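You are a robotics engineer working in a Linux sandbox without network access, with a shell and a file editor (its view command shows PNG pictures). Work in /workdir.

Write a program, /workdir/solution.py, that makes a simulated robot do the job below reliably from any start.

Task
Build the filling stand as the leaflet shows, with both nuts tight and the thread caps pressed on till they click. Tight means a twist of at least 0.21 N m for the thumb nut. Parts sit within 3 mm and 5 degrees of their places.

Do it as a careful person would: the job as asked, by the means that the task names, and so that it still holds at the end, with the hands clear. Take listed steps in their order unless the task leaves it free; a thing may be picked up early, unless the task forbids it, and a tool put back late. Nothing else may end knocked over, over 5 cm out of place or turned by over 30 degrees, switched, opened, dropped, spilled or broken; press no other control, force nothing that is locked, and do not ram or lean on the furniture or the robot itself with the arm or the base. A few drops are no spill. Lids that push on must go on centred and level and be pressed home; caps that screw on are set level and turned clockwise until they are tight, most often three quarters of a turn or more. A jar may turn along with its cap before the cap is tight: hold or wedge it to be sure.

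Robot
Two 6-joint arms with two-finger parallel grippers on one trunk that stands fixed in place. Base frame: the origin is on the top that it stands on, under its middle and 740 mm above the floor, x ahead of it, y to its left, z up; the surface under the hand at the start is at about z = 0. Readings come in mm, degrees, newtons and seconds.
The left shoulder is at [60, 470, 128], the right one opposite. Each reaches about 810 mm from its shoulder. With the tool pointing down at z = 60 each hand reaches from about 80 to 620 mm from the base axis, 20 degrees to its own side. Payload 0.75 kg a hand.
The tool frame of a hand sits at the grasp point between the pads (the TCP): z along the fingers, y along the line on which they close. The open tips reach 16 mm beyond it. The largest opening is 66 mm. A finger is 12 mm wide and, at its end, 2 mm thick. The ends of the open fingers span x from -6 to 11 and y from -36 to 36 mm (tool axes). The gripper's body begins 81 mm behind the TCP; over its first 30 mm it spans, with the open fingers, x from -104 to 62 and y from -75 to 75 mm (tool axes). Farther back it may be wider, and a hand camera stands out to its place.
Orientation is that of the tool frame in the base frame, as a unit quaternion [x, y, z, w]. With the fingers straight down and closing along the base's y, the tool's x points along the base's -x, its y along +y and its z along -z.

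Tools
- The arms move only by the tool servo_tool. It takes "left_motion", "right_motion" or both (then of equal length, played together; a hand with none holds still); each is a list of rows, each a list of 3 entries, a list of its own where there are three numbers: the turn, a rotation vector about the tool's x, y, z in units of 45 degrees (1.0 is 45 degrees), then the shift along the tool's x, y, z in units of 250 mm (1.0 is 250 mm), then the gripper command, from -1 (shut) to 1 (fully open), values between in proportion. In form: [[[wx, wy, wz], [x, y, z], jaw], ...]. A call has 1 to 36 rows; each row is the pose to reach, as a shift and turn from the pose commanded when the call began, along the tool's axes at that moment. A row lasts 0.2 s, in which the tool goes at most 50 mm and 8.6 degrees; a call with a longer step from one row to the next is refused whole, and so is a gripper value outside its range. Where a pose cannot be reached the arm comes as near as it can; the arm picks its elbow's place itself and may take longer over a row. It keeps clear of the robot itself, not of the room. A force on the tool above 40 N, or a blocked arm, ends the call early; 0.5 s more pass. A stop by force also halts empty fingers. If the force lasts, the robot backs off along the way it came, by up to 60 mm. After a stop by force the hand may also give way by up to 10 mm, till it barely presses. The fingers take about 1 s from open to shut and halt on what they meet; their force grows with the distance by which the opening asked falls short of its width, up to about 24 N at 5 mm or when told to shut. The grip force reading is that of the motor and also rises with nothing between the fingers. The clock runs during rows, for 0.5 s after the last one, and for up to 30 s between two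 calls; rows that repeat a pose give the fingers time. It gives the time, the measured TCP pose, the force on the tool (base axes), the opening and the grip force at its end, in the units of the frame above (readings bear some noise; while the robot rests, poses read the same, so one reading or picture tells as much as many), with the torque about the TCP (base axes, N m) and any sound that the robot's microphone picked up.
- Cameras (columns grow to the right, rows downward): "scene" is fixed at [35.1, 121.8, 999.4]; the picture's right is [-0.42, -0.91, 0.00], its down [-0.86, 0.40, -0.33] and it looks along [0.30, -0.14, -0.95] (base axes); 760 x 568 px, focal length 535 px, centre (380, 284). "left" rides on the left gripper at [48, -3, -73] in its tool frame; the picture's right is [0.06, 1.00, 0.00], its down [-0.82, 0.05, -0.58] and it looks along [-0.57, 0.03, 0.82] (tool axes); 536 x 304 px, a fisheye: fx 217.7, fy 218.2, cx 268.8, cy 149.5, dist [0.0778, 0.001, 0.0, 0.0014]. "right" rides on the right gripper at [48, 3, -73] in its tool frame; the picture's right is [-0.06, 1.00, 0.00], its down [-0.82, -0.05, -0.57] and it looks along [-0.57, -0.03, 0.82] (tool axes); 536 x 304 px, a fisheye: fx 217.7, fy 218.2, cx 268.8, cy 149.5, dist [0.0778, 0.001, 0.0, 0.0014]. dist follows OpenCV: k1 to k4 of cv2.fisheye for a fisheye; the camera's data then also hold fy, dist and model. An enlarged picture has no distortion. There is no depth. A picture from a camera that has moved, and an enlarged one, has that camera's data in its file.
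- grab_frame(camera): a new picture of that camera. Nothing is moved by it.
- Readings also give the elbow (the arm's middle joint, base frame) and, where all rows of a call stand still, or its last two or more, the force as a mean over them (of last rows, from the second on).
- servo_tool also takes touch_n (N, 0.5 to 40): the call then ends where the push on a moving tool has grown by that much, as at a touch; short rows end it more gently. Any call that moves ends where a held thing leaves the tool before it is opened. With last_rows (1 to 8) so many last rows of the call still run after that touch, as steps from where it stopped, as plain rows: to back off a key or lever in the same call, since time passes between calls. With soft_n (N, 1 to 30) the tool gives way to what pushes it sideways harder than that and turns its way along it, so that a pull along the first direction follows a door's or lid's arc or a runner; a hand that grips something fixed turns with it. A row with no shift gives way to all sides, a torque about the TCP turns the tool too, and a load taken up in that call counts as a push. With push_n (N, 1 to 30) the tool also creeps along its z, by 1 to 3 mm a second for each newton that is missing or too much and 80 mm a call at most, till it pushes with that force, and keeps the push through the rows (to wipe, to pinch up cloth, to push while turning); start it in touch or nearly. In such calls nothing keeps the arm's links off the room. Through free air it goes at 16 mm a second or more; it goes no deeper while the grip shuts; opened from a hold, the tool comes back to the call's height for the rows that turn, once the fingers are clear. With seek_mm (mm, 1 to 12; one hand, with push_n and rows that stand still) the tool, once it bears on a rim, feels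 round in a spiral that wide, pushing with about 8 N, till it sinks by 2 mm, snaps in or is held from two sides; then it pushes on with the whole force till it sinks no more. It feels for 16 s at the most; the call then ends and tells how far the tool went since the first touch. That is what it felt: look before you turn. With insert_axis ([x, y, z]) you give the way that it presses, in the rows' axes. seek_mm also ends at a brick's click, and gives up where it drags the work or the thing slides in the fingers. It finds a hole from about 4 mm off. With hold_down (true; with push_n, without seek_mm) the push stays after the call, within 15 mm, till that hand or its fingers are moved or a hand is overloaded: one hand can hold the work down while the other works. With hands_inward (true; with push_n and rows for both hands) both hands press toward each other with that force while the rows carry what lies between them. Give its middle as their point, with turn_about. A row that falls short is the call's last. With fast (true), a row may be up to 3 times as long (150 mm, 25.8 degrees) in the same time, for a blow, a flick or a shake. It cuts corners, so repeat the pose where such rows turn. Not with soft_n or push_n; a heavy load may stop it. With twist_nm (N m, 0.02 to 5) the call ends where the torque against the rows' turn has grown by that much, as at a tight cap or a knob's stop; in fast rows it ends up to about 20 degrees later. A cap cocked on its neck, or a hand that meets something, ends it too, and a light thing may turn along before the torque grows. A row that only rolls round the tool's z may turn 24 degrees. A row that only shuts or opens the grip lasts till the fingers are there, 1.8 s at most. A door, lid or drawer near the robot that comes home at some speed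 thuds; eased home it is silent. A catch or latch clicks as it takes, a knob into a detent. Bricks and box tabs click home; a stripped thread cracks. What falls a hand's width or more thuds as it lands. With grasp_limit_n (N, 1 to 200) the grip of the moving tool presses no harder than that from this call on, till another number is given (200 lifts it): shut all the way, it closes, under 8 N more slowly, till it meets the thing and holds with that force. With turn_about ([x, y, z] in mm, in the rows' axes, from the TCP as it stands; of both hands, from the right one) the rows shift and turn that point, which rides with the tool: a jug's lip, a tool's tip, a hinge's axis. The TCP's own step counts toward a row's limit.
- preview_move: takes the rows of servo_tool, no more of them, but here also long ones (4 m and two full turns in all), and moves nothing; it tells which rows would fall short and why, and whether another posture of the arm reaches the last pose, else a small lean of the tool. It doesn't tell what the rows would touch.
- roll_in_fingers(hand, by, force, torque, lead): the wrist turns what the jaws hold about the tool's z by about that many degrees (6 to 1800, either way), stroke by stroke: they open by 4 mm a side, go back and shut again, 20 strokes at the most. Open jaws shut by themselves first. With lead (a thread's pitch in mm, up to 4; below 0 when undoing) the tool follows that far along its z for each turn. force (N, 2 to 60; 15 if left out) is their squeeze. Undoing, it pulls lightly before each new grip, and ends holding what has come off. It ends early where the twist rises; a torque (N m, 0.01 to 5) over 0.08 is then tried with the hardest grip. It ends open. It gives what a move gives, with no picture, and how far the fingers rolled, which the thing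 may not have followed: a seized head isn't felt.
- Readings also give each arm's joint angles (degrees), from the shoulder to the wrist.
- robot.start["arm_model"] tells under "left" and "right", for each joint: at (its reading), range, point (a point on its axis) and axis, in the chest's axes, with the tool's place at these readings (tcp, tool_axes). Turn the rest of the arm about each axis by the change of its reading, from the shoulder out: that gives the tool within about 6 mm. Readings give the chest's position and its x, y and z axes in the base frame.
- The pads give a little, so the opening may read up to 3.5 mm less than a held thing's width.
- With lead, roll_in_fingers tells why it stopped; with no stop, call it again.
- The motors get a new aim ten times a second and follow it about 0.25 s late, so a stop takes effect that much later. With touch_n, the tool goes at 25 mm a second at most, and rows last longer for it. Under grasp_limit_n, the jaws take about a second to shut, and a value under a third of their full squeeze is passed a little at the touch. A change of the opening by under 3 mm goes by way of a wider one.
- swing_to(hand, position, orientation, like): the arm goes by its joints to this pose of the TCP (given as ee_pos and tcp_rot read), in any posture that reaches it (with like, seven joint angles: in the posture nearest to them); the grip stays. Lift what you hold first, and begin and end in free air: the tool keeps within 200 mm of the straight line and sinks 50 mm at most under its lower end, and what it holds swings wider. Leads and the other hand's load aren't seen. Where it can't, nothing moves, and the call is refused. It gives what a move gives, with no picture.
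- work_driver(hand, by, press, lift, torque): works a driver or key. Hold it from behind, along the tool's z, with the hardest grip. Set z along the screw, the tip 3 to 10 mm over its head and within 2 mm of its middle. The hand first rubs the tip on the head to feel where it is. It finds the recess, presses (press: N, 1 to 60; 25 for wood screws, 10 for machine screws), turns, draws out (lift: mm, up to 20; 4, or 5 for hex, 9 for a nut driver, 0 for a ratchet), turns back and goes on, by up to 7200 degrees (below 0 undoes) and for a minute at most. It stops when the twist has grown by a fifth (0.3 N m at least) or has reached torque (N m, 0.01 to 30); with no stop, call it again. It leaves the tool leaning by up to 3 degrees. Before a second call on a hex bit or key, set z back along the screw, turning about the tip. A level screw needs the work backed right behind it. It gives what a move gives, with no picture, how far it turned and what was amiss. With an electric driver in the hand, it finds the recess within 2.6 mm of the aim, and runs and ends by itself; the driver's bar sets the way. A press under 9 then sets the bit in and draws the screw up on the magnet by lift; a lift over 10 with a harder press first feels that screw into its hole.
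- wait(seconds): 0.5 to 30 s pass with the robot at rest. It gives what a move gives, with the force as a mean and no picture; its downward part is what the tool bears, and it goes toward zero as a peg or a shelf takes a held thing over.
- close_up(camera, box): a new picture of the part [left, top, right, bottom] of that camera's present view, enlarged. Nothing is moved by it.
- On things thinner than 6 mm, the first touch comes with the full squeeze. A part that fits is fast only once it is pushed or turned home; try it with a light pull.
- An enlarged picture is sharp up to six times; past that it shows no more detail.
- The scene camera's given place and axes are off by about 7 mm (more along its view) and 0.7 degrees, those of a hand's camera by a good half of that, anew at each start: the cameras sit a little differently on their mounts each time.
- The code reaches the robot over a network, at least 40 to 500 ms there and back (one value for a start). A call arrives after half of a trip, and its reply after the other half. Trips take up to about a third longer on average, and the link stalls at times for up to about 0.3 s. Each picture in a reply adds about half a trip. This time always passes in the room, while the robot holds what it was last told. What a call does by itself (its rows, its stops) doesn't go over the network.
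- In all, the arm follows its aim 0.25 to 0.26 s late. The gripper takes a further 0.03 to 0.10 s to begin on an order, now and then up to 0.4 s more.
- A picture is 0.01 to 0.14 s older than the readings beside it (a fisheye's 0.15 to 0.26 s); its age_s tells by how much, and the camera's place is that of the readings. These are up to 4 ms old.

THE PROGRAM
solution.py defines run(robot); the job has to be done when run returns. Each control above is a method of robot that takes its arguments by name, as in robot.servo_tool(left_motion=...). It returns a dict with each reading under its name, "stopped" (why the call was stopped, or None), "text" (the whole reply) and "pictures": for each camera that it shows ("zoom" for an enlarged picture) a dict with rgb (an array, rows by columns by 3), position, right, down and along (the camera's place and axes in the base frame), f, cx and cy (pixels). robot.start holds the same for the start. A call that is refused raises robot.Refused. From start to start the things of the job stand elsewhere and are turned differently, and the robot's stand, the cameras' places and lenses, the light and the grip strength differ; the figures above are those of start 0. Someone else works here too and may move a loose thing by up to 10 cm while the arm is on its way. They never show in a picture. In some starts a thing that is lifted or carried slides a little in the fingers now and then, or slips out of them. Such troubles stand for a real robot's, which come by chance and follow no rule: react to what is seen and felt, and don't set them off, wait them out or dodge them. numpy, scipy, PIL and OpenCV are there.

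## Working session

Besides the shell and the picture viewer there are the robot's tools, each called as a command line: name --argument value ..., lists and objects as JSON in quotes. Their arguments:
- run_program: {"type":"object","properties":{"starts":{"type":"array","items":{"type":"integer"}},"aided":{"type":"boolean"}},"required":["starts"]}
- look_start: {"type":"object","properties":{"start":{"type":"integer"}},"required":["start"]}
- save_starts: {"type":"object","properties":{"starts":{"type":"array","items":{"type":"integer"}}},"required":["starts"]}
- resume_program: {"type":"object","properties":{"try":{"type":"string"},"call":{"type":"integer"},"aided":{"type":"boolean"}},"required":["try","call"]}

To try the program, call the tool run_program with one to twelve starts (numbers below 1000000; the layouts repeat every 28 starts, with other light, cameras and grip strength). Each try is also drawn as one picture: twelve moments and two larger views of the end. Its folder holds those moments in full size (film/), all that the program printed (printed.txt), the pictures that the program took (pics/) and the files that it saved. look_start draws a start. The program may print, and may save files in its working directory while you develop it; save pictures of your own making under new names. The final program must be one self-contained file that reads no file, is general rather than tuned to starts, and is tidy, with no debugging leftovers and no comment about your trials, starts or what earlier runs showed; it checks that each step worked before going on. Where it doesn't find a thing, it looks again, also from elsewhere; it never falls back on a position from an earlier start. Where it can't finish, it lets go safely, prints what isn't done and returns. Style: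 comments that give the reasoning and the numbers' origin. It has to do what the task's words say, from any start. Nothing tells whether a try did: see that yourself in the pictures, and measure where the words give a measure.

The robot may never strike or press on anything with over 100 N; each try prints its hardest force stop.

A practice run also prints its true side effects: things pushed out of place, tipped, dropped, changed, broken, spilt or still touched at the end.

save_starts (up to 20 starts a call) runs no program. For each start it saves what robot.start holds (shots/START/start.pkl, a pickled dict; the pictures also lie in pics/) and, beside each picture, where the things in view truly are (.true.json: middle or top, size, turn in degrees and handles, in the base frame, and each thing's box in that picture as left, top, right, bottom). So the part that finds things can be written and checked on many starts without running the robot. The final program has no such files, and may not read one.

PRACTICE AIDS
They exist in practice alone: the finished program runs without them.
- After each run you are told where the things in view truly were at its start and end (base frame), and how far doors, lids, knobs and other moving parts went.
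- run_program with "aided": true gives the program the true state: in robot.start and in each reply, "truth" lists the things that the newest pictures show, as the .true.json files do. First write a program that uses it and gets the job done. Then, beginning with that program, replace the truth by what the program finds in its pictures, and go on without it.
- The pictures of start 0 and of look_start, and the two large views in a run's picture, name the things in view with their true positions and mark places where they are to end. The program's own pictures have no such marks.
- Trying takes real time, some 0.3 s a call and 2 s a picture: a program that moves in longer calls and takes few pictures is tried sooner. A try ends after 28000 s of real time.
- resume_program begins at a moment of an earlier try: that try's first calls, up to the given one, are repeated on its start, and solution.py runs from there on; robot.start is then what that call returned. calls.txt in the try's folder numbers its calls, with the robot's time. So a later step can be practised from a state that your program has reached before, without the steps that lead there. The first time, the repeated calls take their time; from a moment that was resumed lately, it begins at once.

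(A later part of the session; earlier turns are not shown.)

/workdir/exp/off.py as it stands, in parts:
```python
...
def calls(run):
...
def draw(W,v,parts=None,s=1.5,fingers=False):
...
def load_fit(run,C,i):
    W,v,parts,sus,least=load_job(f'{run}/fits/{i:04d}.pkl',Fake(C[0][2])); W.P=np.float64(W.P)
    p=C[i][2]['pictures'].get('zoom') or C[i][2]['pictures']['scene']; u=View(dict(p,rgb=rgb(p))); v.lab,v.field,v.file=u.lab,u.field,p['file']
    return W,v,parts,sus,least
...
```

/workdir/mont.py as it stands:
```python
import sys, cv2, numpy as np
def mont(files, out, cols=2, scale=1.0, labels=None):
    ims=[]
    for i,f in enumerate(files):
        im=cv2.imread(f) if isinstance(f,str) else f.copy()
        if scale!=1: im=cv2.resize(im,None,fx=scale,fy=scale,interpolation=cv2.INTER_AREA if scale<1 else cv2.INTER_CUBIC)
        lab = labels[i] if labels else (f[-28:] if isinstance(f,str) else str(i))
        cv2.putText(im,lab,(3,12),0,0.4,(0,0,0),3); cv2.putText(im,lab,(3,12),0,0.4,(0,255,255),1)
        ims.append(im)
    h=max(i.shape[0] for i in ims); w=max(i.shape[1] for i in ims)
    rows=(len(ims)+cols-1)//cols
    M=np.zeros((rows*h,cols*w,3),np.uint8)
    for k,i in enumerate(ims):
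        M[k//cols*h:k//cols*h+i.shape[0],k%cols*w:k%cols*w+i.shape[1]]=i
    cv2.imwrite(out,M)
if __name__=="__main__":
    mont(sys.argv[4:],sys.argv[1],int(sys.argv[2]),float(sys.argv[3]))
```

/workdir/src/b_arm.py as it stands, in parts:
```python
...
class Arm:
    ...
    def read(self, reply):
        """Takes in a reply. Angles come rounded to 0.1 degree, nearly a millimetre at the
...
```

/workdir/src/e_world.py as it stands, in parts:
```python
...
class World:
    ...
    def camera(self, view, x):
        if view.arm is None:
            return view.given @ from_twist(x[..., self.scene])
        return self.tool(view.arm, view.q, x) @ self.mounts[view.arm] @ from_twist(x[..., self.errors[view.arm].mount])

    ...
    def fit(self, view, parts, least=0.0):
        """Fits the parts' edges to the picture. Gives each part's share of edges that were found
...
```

```bash
cd /workdir; cat exp/trace.py exp/dog.py exp/off.py; cat tmp/t21.py tmp/t22.py tmp/t34.py
```

```text
# ---- development only: traces and saved states ----
import os as _os, pickle as _pk, time as _tm, sys as _sys, traceback as _tb, marshal as _ms, types as _ty
np.set_printoptions(precision=2, suppress=True, linewidth=200)
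_LOG = open('trace.txt', 'w')
def LOG(*a):
    print('%4d' % COUNT[0], *a, file=_LOG, flush=True)
def overlay(W, v, parts, tag):
    im = cv2.cvtColor(np.uint8(np.clip(cv2.cvtColor(v.lab, cv2.COLOR_Lab2RGB), 0, 1) * 255), cv2.COLOR_RGB2BGR)
    for i, (p, e) in enumerate(zip(parts, W.edges(v, parts, W.x))):
        for u in v.project(carry(W.where(p), e[:, :3])):
            cv2.circle(im, tuple(np.round(u * 8).astype(int).tolist()), 5, (255, 0, 255) if i == 0 else (0, 255, 255), -1, cv2.LINE_AA, 3)
    cv2.imwrite('ov_%04d_%s.jpg' % (COUNT[0], tag), im)
def tw(T):
    t = to_twist(T); return np.r_[t[:3], t[3:] / DEG]
def rel(s, P):
    d = (s.world.where(P.part) - seat_pose(s.world, P.seat))[:3, 3]; y = unit(s.world.tool(P.arm)[:3, 1] * [1, 1, 0])
    return np.array([d @ np.cross(Z, y), d @ y, d[2]]).round(1)
def wrap(cls, name):
    def deco(g):
        f = getattr(cls, name); setattr(cls, name, lambda s, *a, **k: g(f, s, *a, **k))
    return deco
@wrap(World, 'refit')
def _(f, s, view, parts, suspects, least):
    _os.makedirs('fits', exist_ok=True)
    if _JOB[0]:
        with open('fits/%04d.pkl' % COUNT[0], 'wb') as o:
            keep = s.clutter, s.P, view.lab, view.field, _JOB[0].hands.whole.lab; s.clutter = view.lab = view.field = None; s.P = np.float32(s.P)
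            try: _P(o).dump((s, view, parts, suspects, least))
            except Exception as e: LOG('no dump', repr(e))
            s.clutter, s.P, view.lab, view.field, _ = keep
    before = [s.on_holder(p) for p in parts[:2]]; r = f(s, view, parts, suspects, least)
    LOG('   fit', parts[0].kind, 'held' if isinstance(parts[0].holder, Arm) else 'seated' if parts[0].holder else 'loose', 'hand' if view.arm else 'scene',
        ' '.join('%s%.0f' % (p.kind[0], 100 * x) for p, x in zip(parts, r) if x == x), 'moved', *[tw(inv(b) @ s.on_holder(p)).round(1) for b, p in zip(before, parts) if p is parts[0] or norm((b - s.on_holder(p))[:3, 3]) > 1])
    overlay(s, view, parts, parts[0].kind + ('' if view.arm else '_scene'))
    return r
@wrap(Hands, 'settle')
def _(f, s, arm, point, target, *a, **k):
    n = COUNT[0]; m = lambda: carry(s.world.tool(arm), point[None])[0] - target
    b = m()
    try: f(s, arm, point, target, *a, **k)
    finally: LOG('   settle', b.round(1), '->', m().round(1), COUNT[0] - n)
@wrap(Hands, 'sink')
def _(f, s, arm, point, height, *a):
    n = COUNT[0]; m = lambda: carry(s.world.tool(arm), point[None])[0] - height * Z
    b = m(); r = f(s, arm, point, height, *a); P = s.plan
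    LOG('   sink %.1f -> %.1f' % (b[2], r), 'rel', rel(s, P), COUNT[0] - n); return r
@wrap(Arm, 'read')
def _(f, s, reply):
    f(s, reply)
    if reply is not s.robot.start and (reply.get('stopped') or reply.get('heard')): LOG('   !!', reply.get('stopped'), reply.get('heard'), 'w', s.width)
@wrap(Arm, 'grip')
def _(f, s, w, **k):
    r = f(s, w, **k)
    if not w: LOG('   grip', s.width)
    return r
@wrap(Hands, 'pick')
def _(f, s, P):
    g = HANDLING[P.part.kind].grips[P.grip]
    LOG('PICK', P.part.kind, s.world.where(P.part)[:3, 3].round(), P.arm.side, 'cost %.1f lean %.0f' % (P.cost, between(-g[:3, 2], Z) / DEG), 'to', seat_pose(s.world, P.seat)[:3, 3].round()); return f(s, P)
@wrap(Hands, 'place')
def _(f, s, P):
    s.plan = P; f(s, P); LOG('PLACED', P.part.kind, 'seated', P.part.seated, 'sure', P.part.sure, 'fast', P.part.fast, tw(inv(P.seat.T) @ s.world.on_holder(P.part)).round(1))
@wrap(Job, 'survey')
def _(f, s):
    t = _tm.process_time(); old = {p: s.world.where(p) for p in s.world.placed()}; f(s); new = s.world.placed()
    LOG('SURVEY', len(new), 'missing', [p.kind for p in s.world.parts if p not in new], 'cpu %.0f' % (_tm.process_time() - t), np.round(np.array(s.hues or 0) / DEG),
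        [(p.kind, tw(s.world.where(p)).round().tolist()) for p in new if old and (p not in old or norm((old[p] - s.world.where(p))[:3, 3]) > 4)])
class _P(_pk.Pickler):
    def persistent_id(s, o):
        if o is _JOB[0].robot: return 'robot'
        if isinstance(o, Shape): return 'shape ' + [k for k, v in SHAPES.items() if v is o][0]
        if isinstance(o, type) and o.__name__ in ('Arm', 'World', 'Part', 'Hands', 'Job', 'View', 'Errors', 'Seat', 'Plan', 'Clutter', 'Solid'): return 'class ' + o.__name__
    def reducer_override(s, o):
        if type(o).__name__ in ('Errors', 'Seat', 'Plan'): return type(o), tuple(o)
        if type(o).__name__ in ('Arm', 'World', 'Part', 'Hands', 'Job', 'View', 'Clutter', 'Solid'): return object.__new__, (type(o),), o.__dict__
        return NotImplemented
def load_job(path, robot):
    class U(_pk.Unpickler):
        def persistent_load(s, i):
            return robot if i == 'robot' else SHAPES[i[6:]] if i.startswith('shape') else globals()[i[6:]]
    return U(open(path, 'rb')).load()
_JOB = [None]
@wrap(Job, 'advance')
def _(f, s, kind):
    _JOB[0] = s; _os.makedirs('states', exist_ok=True); whole = s.hands.whole; whole.lab = whole.field = None
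    try:
        with open('states/%04d_%s.pkl' % (COUNT[0], kind), 'wb') as o: _P(o).dump(s)
    except Exception as e: LOG('no dump', repr(e))
    try:
        return f(s, kind)
    except Trouble as e:
        LOG('TROUBLE', e); raise
    except Exception as e:
        LOG('EXC', _tb.format_exc()); raise
_NT = [0]
@wrap(Hands, 'tighten')
def _(f, s, nut, home):
    LOG('TIGHTEN', s.world.where(nut)[:3, 3].round())
    try:
        f(s, nut, home); LOG('TIGHT')
    except Trouble as e:
        _NT[0] += 1
        if _NT[0] >= 3: nut.fast = True; LOG('pretend fast'); print('PRETEND')
        raise


# ---- development only: bounds the real time of a try and logs every call ----
import signal as _signal, time as _time, pickle as _pickle
class _Late(BaseException):
    pass
def _slim(r):
    r = dict(r)
    r['pictures'] = {k: {a: b for a, b in v.items() if a != 'rgb'} for k, v in (r.get('pictures') or {}).items()}
    return r
class _Guard:
    def __init__(self, robot, limit):
        self.__dict__.update(inner=robot, end=_time.time() + limit, start=robot.start, Refused=robot.Refused, out=open('calls.pkl', 'wb'))
        _pickle.dump(('start', {}, _slim(robot.start), _time.time()), self.out)
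    def __getattr__(self, name):
        f = getattr(self.inner, name)
        def call(**k):
            if _time.time() > self.end:
                raise _Late('real-time limit of the development build')
            _signal.alarm(600)
            COUNT[0] += 1
            try:
                r = f(**k)
            except self.Refused as e:
                _pickle.dump((name, k, str(e), _time.time()), self.out); self.out.flush()
                raise
            _pickle.dump((name, k, _slim(r), _time.time()), self.out); self.out.flush()
            return r
        return call
COUNT = [0]
_run = run
def run(robot):
    def late(*a):
        raise _Late('no progress for 600 s')
    _signal.signal(_signal.SIGALRM, late)
    _signal.alarm(600)
    t0 = _time.time()
    try:
        _run(_Guard(robot, DOG_LIMIT))
    except _Late as e:
        print('WATCHDOG', e)
    except Exception as e:
        import traceback
        open('crash.txt', 'w').write(traceback.format_exc()); print('CRASH', repr(e)[:150])
    finally:
        _signal.alarm(0)
        import resource
        print('real %.0f s, cpu %.0f s, %d calls, %d MB' % (_time.time() - t0, _time.process_time(), COUNT[0], resource.getrusage(0).ru_maxrss / 1000))
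# offline helpers: loads the library and the logged calls of a try
import sys,glob,pickle,json,time,os
sys.path.insert(0,'/workdir')
for _f in sorted(glob.glob('/workdir/src/*.py')): exec(compile(open(_f).read(),_f,'exec'))
from mont import mont
np.set_printoptions(precision=2,suppress=True,linewidth=190)
def calls(run):
    out=[]; f=open(run+'/calls.pkl','rb')
    while True:
        try: out.append(pickle.load(f))
        except Exception: break
    files=sorted([p for p in glob.glob(run+'/pics/*.png') if '/000_' not in p],key=lambda p:int(os.path.basename(p).split('_')[0])); i=0
    for n,k,r,t in out:
        if isinstance(r,dict):
            for cam,p in r['pictures'].items():
                if n=='start': p['file']=f'{run}/pics/000_{cam}.png'
                else: p['file']=files[i] if i<len(files) else None; i+=1
    return out
def rgb(p): return cv2.imread(p['file'])[...,::-1].copy()
class Fake:
    class Refused(Exception): pass
    def __init__(s,st): s.start=st
def survey(run,limit=None):
    """World and views of a logged try; nothing fitted yet"""
    C=calls(run); robot=Fake(C[0][2]); arms=[Arm(robot,s) for s in('right','left')]; W=World(arms,robot.start); V=[]
    for n,k,r,t in C[1:]:
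        if not isinstance(r,dict): continue
        if 'time' in r and not r['pictures']:
            for a in arms: a.read(r)
        for p in r['pictures'].values():
            if 'dist' in p and p.get('model')=='fisheye': continue
            arm={'right':arms[0],'left':arms[1]}.get(k['camera']); p=dict(p,rgb=rgb(p)); v=W.view(p,arm); v.file=p['file']; V.append(v)
            if limit and len(V)>=limit: return C,W,V
    return C,W,V
def draw(W,v,parts=None,s=1.5,fingers=False):
    im=cv2.resize(cv2.imread(v.file),None,fx=s,fy=s,interpolation=cv2.INTER_CUBIC); parts=parts or W.parts; T=v.T
    E=W.edges(v,parts,W.x); T2=v.T; v.T=T
    dot=lambda u,c: cv2.circle(im,tuple(np.round(((u+.5)*s-.5)*8).astype(int).tolist()),5,c,-1,cv2.LINE_AA,3)
    for p,e in zip(parts,E):
        for u in v.project(carry(W.where(p),e[:,:3])): dot(u,(255,0,255))
    if fingers and v.arm:
        for sd in(1,-1):
            F=FINGER*[1,sd,1]+[0,sd*v.width/2,0]; uv=v.project(carry(W.tool(v.arm,v.q),F[:12]))
            cv2.polylines(im,[cv2.convexHull(((uv+.5)*s).astype(np.int32))],True,(0,255,255))
    return im
def truth(run):
    return calls(run)[0][2].get('truth')
def calibrated(run):
    C,W,V=survey(run,20); tr={t['name']:t for t in truth(run)}
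    P=[W.add(k,pose([*tr[n]['centre'][:2],z],turn(2,tr[n]['yaw']*DEG)),spread(2,dz,.05,1)) for k,n,z,dz in(('base','stand base',0,.1),('tray','drip tray',0,.1),('rail','funnel rail',14,.5))]
    out=[[W.fit(v,P) for v in V] for rep in range(2)]
    return C,W,V,np.array(out)
def ortho(V,z=0,s=1.,xs=(-50,780),ys=(-620,620)):
    y,x=np.meshgrid(np.arange(ys[1],ys[0],-1/s),np.arange(xs[1],xs[0],-1/s)); Q=np.stack([x,y,0*x+z],-1); L=[]
    for v in V:
        uv=v.project(Q); a=sample(v.lab,uv); a[~v.inside(uv)]=np.nan; L.append(a)
    return L
def restore(W,f):
    x,P,parts=pickle.load(open(f,'rb'))
    for k,T,h in parts: p=W.add(k); p.T=T; p.hue=h or None; p.pivot=np.zeros(3)
    W.x,W.P=x,P
import pickle as _pk
def load_job(path, robot):
    class U(_pk.Unpickler):
        def persistent_load(s, i):
            return robot if i == 'robot' else SHAPES[i[6:]] if i.startswith('shape') else globals()[i[6:]]
    J=U(open(path, 'rb')).load()
    for p in (J[0] if isinstance(J,tuple) else J.world).parts:
        if getattr(p,'pivot',None) is None: p.pivot=np.zeros(3)
    return J
def view_at(J,C,i):
    for n,k,r,t in C[i::-1]:
        if isinstance(r,dict) and 'right_ee_pos' in r:
            for a in J.arms: a.read(r)
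            break
    p=C[i][2]['pictures']['zoom']; arm={'right':J.arms[0],'left':J.arms[1]}.get(C[i][1]['camera']); v=J.world.view(dict(p,rgb=rgb(p)),arm); v.file=p['file']; return v
def load_fit(run,C,i):
    W,v,parts,sus,least=load_job(f'{run}/fits/{i:04d}.pkl',Fake(C[0][2])); W.P=np.float64(W.P)
    p=C[i][2]['pictures'].get('zoom') or C[i][2]['pictures']['scene']; u=View(dict(p,rgb=rgb(p))); v.lab,v.field,v.file=u.lab,u.field,p['file']
    return W,v,parts,sus,least
def fits(run): return [int(os.path.basename(f)[:4]) for f in sorted(glob.glob(run+'/fits/*.pkl'))]
exec(open('/workdir/exp/off.py').read())
run,fit,a,b=sys.argv[1],sys.argv[2],int(sys.argv[3]),int(sys.argv[4]); C=calls(run)
W,v,parts,sus,least=load_job(f'{run}/fits/{int(fit):04d}.pkl',Fake(C[0][2])); W.P=np.float64(W.P)
p=C[int(fit)][2]['pictures']['zoom']; u=View(dict(p,rgb=rgb(p))); v.lab,v.field=u.lab,u.field
W.refit(v,parts,sus,least); part=parts[0]; arm=part.holder; tray=[p for p in W.parts if p.kind=='tray'][0]
for i in range(a,b):
    n,k,r,t=C[i]
    if 'time' not in r or n=='close_up': continue
    arm.read(r); T=W.where(part); tr=[t for t in r['truth'] if part.kind in t['name']]; tr=min(tr,key=lambda t:norm(np.array(t['centre'])-T[:3,3]-77*Z)); tt=[t for t in r['truth'] if 'tray' in t['name']][0]
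    off=np.array(tt['centre'])-W.where(tray)[:3,3]-11*Z
    print(i,len(k.get(arm.side+'_motion',[])),'q',(arm.q/DEG).round(2),'mid',(carry(T,77*Z[None])[0]+off).round(1),'true',tr['centre'],tr['tilt'],'est tilt',(T[:2,2]/DEG).round(1),'F',np.round(r[arm.side+'_contact_force']),r[arm.side+'_gripper_width'])
exec(open('/workdir/exp/off.py').read())
run,name,a,b=sys.argv[1],sys.argv[2],int(sys.argv[3]),int(sys.argv[4]); C=calls(run)
for i in range(a,b):
    n,k,r,t=C[i]
    if isinstance(r,dict) and 'time' in r:
        side='left' if 'left_motion' in k or k.get('hand')=='left' else 'right'
        print(i,len(k.get(side+'_motion',[])),r['time'],r[side+'_ee_pos'],r[side+'_gripper_width'],[(t['centre'],t['tilt']) for t in r['truth'] if name in t['name']],r.get('heard') or '')
exec(open('/workdir/exp/off.py').read())
import copy
def variant(rings,z1=114,z2=130,r=24.5,r2=14,dz=0):
    return Shape(rings=[(a,b+dz) for a,b in rings], folds=[(24, 1, -90, 0), (r-.3, z1, 0, 35)], cones=[(r, 0, r, z1), (r-.3, z1, r2, z2), (13.2, 135+dz, 13.2, 154)])
R=[(12.6, 129), (15.8, 135), (13.3, 153)]
VAR={'r24':variant(R,r=24),'r23.6':variant(R,r=23.6),'r24 113':variant(R,113,129,r=24,dz=-.5),'r24 r13.3':variant(R,r=24,r2=13.3),'r23.8 113 13.3':variant(R,113,129,r=23.8,r2=13.3),'r24 112 130':variant(R,112,130,r=24,r2=13.3),'r24 112 128':variant(R,112,128,r=24)}
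out=collections.defaultdict(list)
for s in (0,2,3,6,7,11):
    run=f'runs/014_start{s}'; C=calls(run)
    ids=[int(l.split()[0]) for l in open(run+'/trace.txt') if 'fit bottle held hand' in l][:3]
    for i in ids:
        W,v,parts,sus,least=load_fit(run,C,i); part=parts[0]; x,P=W.x.copy(),W.P.copy()
        for name,sh in VAR.items():
            part.shape=sh; W.x,W.P=x.copy(),P.copy()
            tray=[p for p in W.parts if p.kind=='tray'][0]
            def err():
                T=W.where(part); r=C[i-1][2]; tr=min([t for t in r['truth'] if 'bottle' in t['name']],key=lambda t:norm(np.array(t['centre'])-T[:3,3]-77*Z)); tt=[t for t in r['truth'] if 'tray' in t['name']][0]
                return (carry(T,77*Z[None])[0]+np.array(tt['centre'])-W.where(tray)[:3,3]-11*Z-tr['centre'])
            sh_=W.fit(v,parts); e=err(); out[name].append([e[2],norm(e[:2]),sh_[0]])
for k,x in out.items(): print(k,np.mean(x,0),np.std(x,0))
```

```bash
cd /workdir; grep -n "bottle" runs/015_start6/trace.txt | head -5; awk '$1>=60 && $1<=330' runs/015_start6/trace.txt | cut -c1-170 | head -70
```

```text
14:  67 PICK bottle [ 438. -492.    0.] right cost 0.0 lean 0 to [ 315. -176.   18.]
15:  69    fit bottle loose hand b67 moved [ 0.4 -0.2  0.2  0.   0.1 -0. ]
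18:  74    fit bottle held hand b37 b78 t96 moved [ 5.8 -1.   0.3 -0.3 -2.1 -0. ]
22:  92    fit bottle held hand b30 b86 t96 moved [ 2.9 -3.2  0.4 -1.1 -0.8  0. ]
23:  93    fit bottle held scene b69 b79 t50 moved [ 7.5 -1.2  0.4 -0.3 -2.9 -0. ]
  63    sink 3.5 -> 1.8 rel [-0.3  1.2  2.1] 5
  66    fit tray seated hand t77 b97 moved [ 0.   0.4  1.1  0.1  0.4 -0.1]
  67    fit tray seated scene t94 b68 moved [-0.9  0.4 -1.   2.5  1.5  0.2]
  67 PLACED tray seated True sure True fast False [0. 0. 0. 0. 0. 0.]
  67 PICK bottle [ 438. -492.    0.] right cost 0.0 lean 0 to [ 315. -176.   18.]
  69    fit bottle loose hand b67 moved [ 0.4 -0.2  0.2  0.   0.1 -0. ]
  70    settle [ 0.1 -0.8  1.8] -> [ 0.1 -0.8  1.8] 0
  71    grip 23.6
  74    fit bottle held hand b37 b78 t96 moved [ 5.8 -1.   0.3 -0.3 -2.1 -0. ]
  80    settle [ 0.3 -1.3  9.5] -> [1.5 1.9 9.8] 5
  85    sink 13.8 -> -0.5 rel [ 0.7 -0.6  9. ] 5
  90    sink 8.7 -> 7.0 rel [-0.5 -2.   7.3] 5
  92    fit bottle held hand b30 b86 t96 moved [ 2.9 -3.2  0.4 -1.1 -0.8  0. ]
  93    fit bottle held scene b69 b79 t50 moved [ 7.5 -1.2  0.4 -0.3 -2.9 -0. ]
  97    settle [-0.1 -1.7 11.2] -> [ 1.7  1.5 11.3] 3
 109    sink 15.3 -> 12.6 rel [-3.7 -2.6 22.1] 12
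 111    fit bottle held hand b33 b84 t95 moved [-1.5  0.8 -3.7 -0.  -1.2  0. ]
 112    fit bottle held scene b49 b83 t51 moved [ 0.1  0.4 -0.1  0.2 -0.   0.1]
 119    settle [-0.5 -0.4  9.3] -> [ 1.8  1.3 10.8] 6
 130    sink 14.8 -> 7.9 rel [-2.6 -1.6 17.4] 11
 131    !! stopped in row 2 (right hand): it sank and bears again, or is held from two sides; the commanded pose is now the measured one None w 24.1
 138    sink 9.5 -> 9.0 rel [-1.9 -2.6  9.3] 6
 140    fit bottle held hand b39 b78 t89 moved [ 4.5  3.4 -0.1  1.2 -1.9 -0.1] [ 1.4 -1.3 -0.   0.  -0.   0.3]
 141    fit bottle held scene b54 b70 t59 moved [-8.3 -4.4  0.2 -2.2  3.4  0.1] [-0.5  1.   0.   0.   0.  -0.1]
 144    settle [-0.7 -0.6  9.7] -> [1.2 1.7 9.8] 2
 151    sink 13.8 -> -0.0 rel [ 0.4 -0.4  9.5] 7
 157    sink 9.2 -> 8.2 rel [-2.7 -2.   8.5] 6
 158 TROUBLE the bottle does not go in
 161    fit bottle held hand b38 b67 t90 moved [ 3.  -3.2  1.6 -1.9 -1.4  0.1] [-1.   0.4  0.   0.   0.   0. ]
 172    settle [-0.6 -0.1  9.5] -> [1.5 0.9 9.5] 10
 183    sink 13.5 -> 0.3 rel [ 0.2 -0.2  9.8] 11
 187    sink 9.5 -> 9.1 rel [-0.4 -0.3  9.4] 4
 189    fit bottle held hand b37 b61 t83 moved [-0.9  0.5  0.5  0.2  0.1 -0. ]
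 190    fit bottle held scene b50 b73 t54 moved [-0.   0.2 -0.1  0.1  0.   1.4]
 199    settle [ 0.3 -1.   9.7] -> [1.8 2.  9.6] 8
 211    sink 13.6 -> 4.8 rel [ 0.1 -0.2 14.3] 12
 213    fit bottle held hand b43 b61 t86 moved [-0.6  0.3  0.8 -0.   0.7 -0.5]
 214    fit bottle held scene b53 b75 t50 moved [-0.1 -0.2  0.1 -0.1 -0.  -0.4]
 216    settle [-0.   0.2 10.7] -> [ 1.3  1.7 10.4] 1
 224    sink 14.4 -> 5.5 rel [-0.3  0.7 15. ] 8
 225    !! stopped in row 2 (right hand): it sank and bears again, or is held from two sides; the commanded pose is now the measured one None w 23.7
 251    sink 8.9 -> -0.6 rel [ 2.1 -2.1 -0.3] 25
 254    fit bottle seated hand b13 b71 t86 moved [0. 0. 0. 0. 0. 0.]
 255    fit bottle seated scene b12 b69 t51 moved [0. 0. 0. 0. 0. 0.]
 255 PLACED bottle seated True sure False fast False [0. 0. 0. 0. 0. 0.]
 292    fit base loose scene b66 t79 moved [ 0. -0.  0.  0.  0. -0.]
 292    fit base loose scene b65 t79 moved [ 0. -0.  0.  0.  0. -0.]
 292 SURVEY 22 missing [] cpu 15 [ 54. 137.  32.] []
 292 PICK bottle [ 220. -521.    0.] right cost 0.0 lean 0 to [ 311. -244.   18.]
 295    fit bottle loose hand b68 moved [ 0.4  0.8  0.2  0.   0.  -0. ]
 296    settle [-0.6  0.6  1.3] -> [-0.6  0.6  1.3] 0
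 297    grip 24.6
 300    fit bottle held hand b68 b65 t88 moved [-0.4 -0.7 -0.4 -0.4  0.3 -0. ]
 308    settle [-1.2 -2.5  8.7] -> [2.  2.1 8.8] 7
 315    sink 12.8 -> -0.5 rel [ 2.4 -0.3  9. ] 7
 320    sink 8.7 -> -0.3 rel [ 4.4 -1.  -0. ] 5
 323    fit bottle seated hand b40 b60 t89 moved [ 0.2 -0.1  0.1 -0.1 -0.   0. ]
 323 PLACED bottle seated True sure True fast False [0. 0. 0. 0. 0. 0.]
 323 PICK bottle [ 188. -369.    1.] right cost 0.0 lean 0 to [ 317. -108.   18.]
 325    fit bottle loose hand b64 moved [ 0.4  0.5  0.1 -0.   0.  -0. ]
 327    settle [-0.3 -0.1  2.6] -> [ 0.3 -0.6  1. ] 1
 328    grip 23.6
```

```bash
cd /workdir; for s in 0 1 2 3 4 8 15; do echo == $s; grep -A3 "fit bottle held" runs/015_start$s/trace.txt | grep -v "^--" | cut -c1-130 | grep -v settle; done
```

```text
== 0
  73    fit bottle held hand b64 b91 t97 moved [ 0.3  0.5 -0.3 -0.1  0.2 -0. ]
  86    sink 12.8 -> -1.7 rel [1.5 0.6 7.8] 5
  93    sink 7.5 -> 0.7 rel [2.2 0.4 1. ] 7
 103    fit bottle held hand b67 b82 t80 moved [-0.   1.   0.1  0.3  0.2 -0. ]
 111    sink 12.2 -> -0.1 rel [1.1 0.3 9.4] 6
 118    sink 9.1 -> 1.3 rel [5.1 0.6 1.6] 7
 129    fit bottle held hand b62 b89 t95 moved [ 0.4  0.4 -0.9  0.1  0.  -0. ]
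 142    sink 12.8 -> -0.5 rel [1.6 1.  9. ] 6
 149    sink 8.7 -> 1.2 rel [2.6 1.3 1.5] 7
== 1
  76    fit bottle held hand b46 b84 t97 moved [ 2.5 -1.7  0.8 -0.7 -0.5  0. ]
  86    sink 14.8 -> -0.7 rel [0.8 1.  8.8] 7
 100    sink 8.5 -> -0.1 rel [ 3.4 -0.   0.2] 14
 110    fit bottle held hand b66 b84 t74 moved [-0.1  0.2 -0.2  0.1  0.2 -0. ]
 121    sink 15.1 -> -0.6 rel [ 0.8 -0.7  8.9] 4
 127    sink 8.6 -> 0.9 rel [ 3.  -0.7  1.2] 6
 139    fit bottle held hand b69 b83 t88 moved [-0.   0.9 -0.4  0.3  0.2  0. ]
 147    sink 13.5 -> -2.4 rel [ 2.4 -0.3  7.1] 6
 153    sink 6.8 -> -0.5 rel [ 2.5  0.5 -0.2] 6
== 2
  69    fit bottle held hand b47 b75 t84 moved [ 4.6  2.6 -0.2  0.8 -2.1 -0. ]
  84    sink 12.6 -> 2.7 rel [ 0.3  3.  12.2] 9
  86    fit bottle held hand b57 b74 t85 moved [-2.5 -3.1  1.5 -1.1  1.1  0. ]
  87    fit bottle held scene b7 b79 t54 moved [0. 0. 0. 0. 0. 0.]
 103    sink 15.1 -> -0.1 rel [1.2 0.2 9.4] 5
 110    sink 9.1 -> 3.8 rel [4.  1.  4.1] 7
 121    fit bottle held hand b50 b86 t93 moved [-3.6  1.3 -1.   0.5  1.5  0. ]
 132    sink 12.8 -> -1.5 rel [1.2 0.8 8. ] 5
 137    sink 7.7 -> -0.7 rel [ 4.   2.3 -0.4] 5
 147    fit bottle held hand b63 b83 t95 moved [-0.7 -0.3  0.1 -0.2  0.3 -0. ]
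 159    sink 14.3 -> -1.2 rel [ 1.9 -0.3  8.3] 9
 167    sink 8.0 -> 0.8 rel [-0.2 -0.7  1.1] 8
== 3
  77    fit bottle held hand b59 b85 t95 moved [ 6.2  0.4 -0.4 -0.  -2.5  0. ]
  88    sink 14.2 -> -2.6 rel [1.  0.5 6.9] 8
  90    sink 6.6 -> -0.4 rel [ 3.1  1.  -0.1] 2
 100    fit bottle held hand b63 b86 t91 moved [-0.6 -0.8 -0.  -0.4  0.2 -0. ]
 113    sink 15.7 -> -1.0 rel [ 0.7 -0.2  8.5] 5
 118    sink 8.2 -> -0.1 rel [ 2.3 -0.1  0.2] 5
 129    fit bottle held hand b66 b72 t76 moved [-0.3  0.2  0.1  0.   0.   0. ]
 138    sink 14.8 -> -0.6 rel [2.4 0.5 8.9] 4
 146    sink 8.6 -> 1.3 rel [0.6 1.6 1.6] 8
== 4
  73    fit bottle held hand b64 b78 t82 moved [-0.4 -0.   0.1 -0.3  0.1  0. ]
  88    sink 15.0 -> -4.6 rel [1.7 1.3 4.9] 6
 100    sink 4.6 -> 0.9 rel [3.5 0.1 1.2] 12
 111    fit bottle held hand b58 b90 t90 moved [-0.4  1.1  0.1  0.2  0.1  0. ]
 118    sink 11.5 -> -3.0 rel [ 2.1 -0.5  6.5] 4
 124    sink 6.2 -> 0.7 rel [ 3.  -0.3  1. ] 6
 134    fit bottle held hand b62 b85 t87 moved [-0.5 -0.1  0.1 -0.2  0.1  0. ]
 141    sink 13.7 -> -3.3 rel [3.  0.6 6.2] 4
 146    sink 5.9 -> 0.5 rel [2.3 0.8 0.8] 5
== 8
  75    fit bottle held hand b66 b83 t91 moved [-1.2  0.4  0.1  0.1  0.4 -0. ]
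  82    sink 12.1 -> -0.7 rel [1.8 0.5 8.8] 4
  89    sink 8.5 -> 0.9 rel [2.3 0.  1.2] 7
  99    fit bottle held hand b70 b79 t77 moved [-0.7  0.3 -0.2  0.   0.3  0. ]
 109    sink 13.9 -> -2.1 rel [ 0.1 -0.4  7.4] 5
 115    sink 7.1 -> 1.4 rel [2.2 0.1 1.7] 6
 126    fit bottle held hand b61 b75 t86 moved [-1.2  0.5  0.1 -0.   0.4  0. ]
 140    sink 15.0 -> -0.8 rel [1.6 0.2 8.7] 6
 148    sink 8.4 -> 0.9 rel [3.4 1.  1.2] 8
== 15
  75    fit bottle held hand b68 b68 moved [ 0.6  0.3 -0.5  0.3  0.1 -0. ]
  78    sink 1.8 -> -1.8 rel [ 0.4  1.2 -1.3] 1
  81    fit bottle loose hand b44 moved [-0.9 -0.1 -0.9  0.1 -0.3  0. ]
  91    fit bottle held hand b55 b81 t86 moved [-0.1 -2.2 -0.5 -0.9  0.5  0. ]
 100    sink 12.9 -> -1.1 rel [ 0.3 -0.7  8.4] 5
 104    sink 8.1 -> -1.0 rel [ 2.4 -0.9 -0.7] 4
 115    fit bottle held hand b56 b80 t96 moved [-0.3  0.2 -0.7  0.1  0.3 -0. ]
 124    sink 12.8 -> -1.3 rel [ 0.4 -0.3  8.2] 5
 130    sink 7.9 -> 0.9 rel [ 2.7 -0.3  1.2] 6
 140    fit bottle held hand b61 b75 t90 moved [ 6.  -0.8 -1.4 -0.4 -2.3 -0. ]
 160    sink 13.9 -> 0.5 rel [-0.9 -0.3 10. ] 15
 194    sink 9.7 -> -0.5 rel [-0.5 -2.8 -0.2] 34
```

```bash
cd /workdir; export OMP_NUM_THREADS=1; python3 tmp/t21.py runs/015_start6 74 70 93 | cut -c1-190; python3 tmp/t21.py runs/015_start3 77 72 80 | cut -c1-190;  python3 tmp/t21.py runs/015_start15 140 136 143 | cut -c1-190; python3 tmp/t21.py runs/015_start2 69 65 72 | cut -c1-190
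```

```text
70 8 q [-3.14  4.32 98.13 -2.04 76.   -1.72] mid [ 440.5 -497.1   77.2] true [436.0, -496.0, 77.0] 0 est tilt [-2.3  0.1] F [ 3. -1.  2.] 40.0
71 1 q [-3.19  4.32 98.13 -1.91 76.   -1.81] mid [ 440.5 -496.8   77.2] true [436.0, -497.0, 77.0] 0 est tilt [-2.3 -0. ] F [ 1. -0. -0.] 23.6
72 9 q [-3.39  3.06 88.32 -1.91 87.21 -2.37] mid [ 440.5 -498.4  136.3] true [436.0, -498.0, 136.0] 0 est tilt [-2.1 -0. ] F [-3. -0. -5.] 23.7
73 15 q [50.24  6.51 78.73 -2.12 93.63 -6.1 ] mid [ 318.8 -175.5  164.2] true [317.0, -178.0, 157.0] 0 est tilt [-1.3 -1.5] F [3. 5. 4.] 23.7
75 8 q [50.22  7.87 85.81 -2.05 87.59 -5.68] mid [ 315.7 -178.8  118. ] true [314.0, -181.0, 111.0] 2 est tilt [0.3 0.4] F [ 2.  1. -2.] 23.7
76 2 q [50.24  7.93 85.72 -1.77 87.2  -5.68] mid [ 316.1 -176.   118. ] true [314.0, -178.0, 111.0] 2 est tilt [ 0.2 -0.1] F [-2. -3. -4.] 23.7
77 2 q [50.22  7.91 85.7  -2.06 87.2  -5.68] mid [ 317.3 -177.   118.2] true [316.0, -179.0, 112.0] 2 est tilt [-0.  0.] F [-1. -1. -0.] 23.7
78 2 q [50.25  7.93 85.7  -1.67 87.   -5.67] mid [ 316.4 -174.8  118. ] true [315.0, -177.0, 112.0] 2 est tilt [ 0.2 -0.4] F [5. 6. 3.] 23.7
79 2 q [50.24  7.9  85.73 -1.85 87.49 -5.67] mid [ 315.5 -177.4  118.2] true [314.0, -180.0, 112.0] 2 est tilt [0.3 0.1] F [-4. -5. -5.] 23.7
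80 2 q [50.23  7.9  85.69 -1.88 87.19 -5.68] mid [ 316.7 -176.3  118.3] true [315.0, -179.0, 112.0] 2 est tilt [ 0.1 -0.1] F [ 0.  2. -1.] 23.7
81 2 q [50.09  8.26 85.7  -1.8  87.2  -5.81] mid [ 317.1 -176.8  115.9] true [315.0, -179.0, 109.0] 2 est tilt [0.4 0.1] F [-2. -2. -3.] 23.7
82 2 q [50.13  8.72 85.25 -1.9  87.56 -5.77] mid [ 317.5 -176.5  115. ] true [316.0, -179.0, 108.0] 2 est tilt [0.6 0.5] F [-2. -2. -2.] 23.7
83 2 q [50.12  9.42 85.31 -1.97 87.37 -5.8 ] mid [ 318.1 -176.4  109.9] true [317.0, -178.0, 103.0] 3 est tilt [0.9 0.9] F [3. 2. 1.] 23.7
84 2 q [50.15  9.95 85.37 -1.87 87.41 -5.81] mid [ 317.1 -176.6  106. ] true [316.0, -178.0, 99.0] 3 est tilt [1.4 1.4] F [6. 8. 4.] 23.7
85 2 q [50.11 10.22 85.41 -1.87 87.37 -5.82] mid [ 317.2 -176.8  104. ] true [316.0, -178.0, 97.0] 3 est tilt [1.5 1.6] F [3. 2. 0.] 23.7
86 2 q [50.11 10.41 85.44 -1.9  87.32 -5.89] mid [ 317.3 -176.9  102.5] true [316.0, -178.0, 96.0] 3 est tilt [1.6 1.7] F [0. 1. 2.] 23.7
87 2 q [50.1  10.42 85.43 -1.9  87.17 -5.89] mid [ 317.9 -176.4  102.5] true [316.0, -178.0, 96.0] 3 est tilt [1.5 1.6] F [-4. -3. -1.] 23.7
88 2 q [50.1  10.49 85.3  -1.92 87.32 -6.  ] mid [ 317.9 -176.5  102.7] true [317.0, -178.0, 96.0] 3 est tilt [1.6 1.7] F [-4. -4. -1.] 23.7
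89 2 q [50.11 10.61 85.17 -1.98 87.37 -6.  ] mid [ 318.4 -176.3  102.5] true [317.0, -178.0, 96.0] 4 est tilt [1.6 1.7] F [4. 5. 9.] 23.7
90 2 q [49.98 10.79 84.98 -1.92 87.46 -5.81] mid [ 319.2 -176.3  102.2] true [317.0, -178.0, 96.0] 4 est tilt [1.7 1.8] F [1. 0. 7.] 23.7
91 10 q [50.14  7.86 77.24 -1.99 96.09 -5.78] mid [ 316.  -179.   162.9] true [314.0, -180.0, 156.0] 2 est tilt [0.3 0.2] F [6. 8. 6.] 23.7
72 9 q [ 15.88  -7.97 112.91  -3.61  74.48   2.  ] mid [ 364.  -394.4   76.7] true [357.0, -396.0, 77.0] 0 est tilt [-2.7 -0.7] F [-1. -1. -2.] 39.8
73 2 q [ 16.02  -7.87 113.06  -3.7   74.54   2.12] mid [ 362.6 -394.5   75.4] true [357.0, -396.0, 77.0] 0 est tilt [-2.4 -0.5] F [10.  2.  5.] 39.8
74 1 q [ 16.01  -7.91 113.14  -3.6   74.49   1.83] mid [ 362.3 -394.1   75.2] true [357.0, -396.0, 77.0] 0 est tilt [-2.4 -0.6] F [6. 3. 4.] 23.8
75 9 q [ 15.99  -9.83 103.56  -3.51  85.89   1.12] mid [ 362.7 -394.1  134.9] true [357.0, -395.0, 137.0] 0 est tilt [-2.5 -0.7] F [-0.  1. -4.] 23.8
76 24 q [55.34 16.97 64.46 -3.26 98.87 -4.68] mid [ 317.7 -116.3  164.2] true [316.0, -118.0, 165.0] 1 est tilt [-0.8 -2.1] F [ 0. -2. -2.] 23.8
78 8 q [55.57 18.63 70.87 -3.78 93.06 -4.27] mid [ 318.1 -116.4  118.1] true [317.0, -119.0, 120.0] 3 est tilt [0.1 0.1] F [-3. -6. -5.] 23.8
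79 2 q [55.6  18.63 70.78 -3.59 92.75 -4.3 ] mid [ 318.3 -114.2  118.5] true [317.0, -116.0, 120.0] 2 est tilt [ 0.  -0.4] F [ 0. -1. -3.] 23.8
136 9 q [ 78.42  -8.79 113.32  -1.89  77.5    0.82] mid [ 117.3 -175.8   75.8] true [115.0, -177.0, 77.0] 0 est tilt [-0.8 -2.3] F [-0. -0. -2.] 40.3
137 1 q [ 78.54  -8.8  113.33  -2.17  77.49   1.02] mid [ 117.9 -175.8   75.9] true [115.0, -177.0, 77.0] 0 est tilt [-1.1 -2.3] F [-0.  0.  0.] 24.4
138 9 q [ 78.39 -10.48 103.69  -2.1   88.97   0.5 ] mid [ 117.9 -176.3  134.5] true [115.0, -177.0, 136.0] 0 est tilt [-0.9 -2.2] F [ 0.  1. -1.] 24.3
139 11 q [ 58.84  15.55  66.    -1.98 100.76   1.82] mid [ 281.5 -102.1  161.9] true [278.0, -104.0, 164.0] 0 est tilt [-1.3 -1.7] F [-3. -4. -4.] 24.3
141 8 q [58.59 16.77 72.54 -1.61 95.25  1.31] mid [ 280.6 -104.   118.6] true [278.0, -106.0, 121.0] 3 est tilt [0.2 0. ] F [4. 9. 3.] 24.3
142 2 q [58.56 16.71 72.61 -1.42 95.1   1.32] mid [ 280.1 -103.2  118.7] true [277.0, -105.0, 121.0] 3 est tilt [ 0.3 -0.2] F [0. 2. 0.] 24.3
65 2 q [ 73.19 -32.45 134.03  -1.07  69.29  -0.98] mid [ 124.5 -266.7   77. ] true [123.0, -266.0, 77.0] 0 est tilt [ 0.3 -2.3] F [-2.  1. -2.] 39.8
66 1 q [ 73.18 -32.46 134.04  -1.07  69.3   -1.08] mid [ 124.5 -266.8   76.9] true [123.0, -266.0, 77.0] 0 est tilt [ 0.3 -2.3] F [ 0.  1. -0.] 24.7
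67 9 q [ 73.4  -33.9  123.31  -1.09  81.31  -1.29] mid [ 124.1 -267.3  137.5] true [122.0, -266.0, 138.0] 0 est tilt [ 0.2 -2.4] F [-1. -3. -5.] 24.7
68 17 q [59.16 25.62 50.58 -0.42 94.16 -3.37] mid [318.9 -32.7 168.7] true [320.0, -35.0, 169.0] 0 est tilt [-0.  -2.7] F [-3. -3. -2.] 24.7
70 9 q [59.22 26.46 58.86 -1.3  87.59 -3.31] mid [321.3 -35.3 117.6] true [322.0, -38.0, 118.0] 2 est tilt [ 0.5 -0. ] F [ 2.  5. -1.] 24.7
71 2 q [59.21 26.42 58.79 -1.3  87.39 -3.31] mid [322.  -34.3 118.4] true [323.0, -37.0, 119.0] 2 est tilt [ 0.3 -0.3] F [-5. -8. -7.] 24.7
```

```bash
cd /workdir; export OMP_NUM_THREADS=1; cat > tmp/t40.py <<'EOF'
exec(open('/workdir/exp/off.py').read())
ims=[]
for s,i in ((6,74),(3,77),(15,140),(0,73)):
    run=f'runs/015_start{s}'; C=calls(run); W,v,parts,sus,least=load_fit(run,C,i)
    W.fit(v,parts[1:]); v.T=W.camera(v,W.x)
    print(v.size,v.f)
    a=cv2.resize(cv2.imread(v.file),None,fx=1.5,fy=1.5,interpolation=cv2.INTER_CUBIC); b=draw(W,v,parts[:1],1.5)
    h,w=a.shape[:2]; c=lambda m:m[:,w//2-200:w//2+200]
    ims.append(np.vstack([c(a),c(b)]))
cv2.imwrite('tmp/a.png',np.hstack(ims))
EOF
rm -f tmp/a.png; python3 tmp/t40.py
```

```text
[536 536] 319.8
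[536 536] 320.7
[536 536] 320.2
[536 536] 320.2
```

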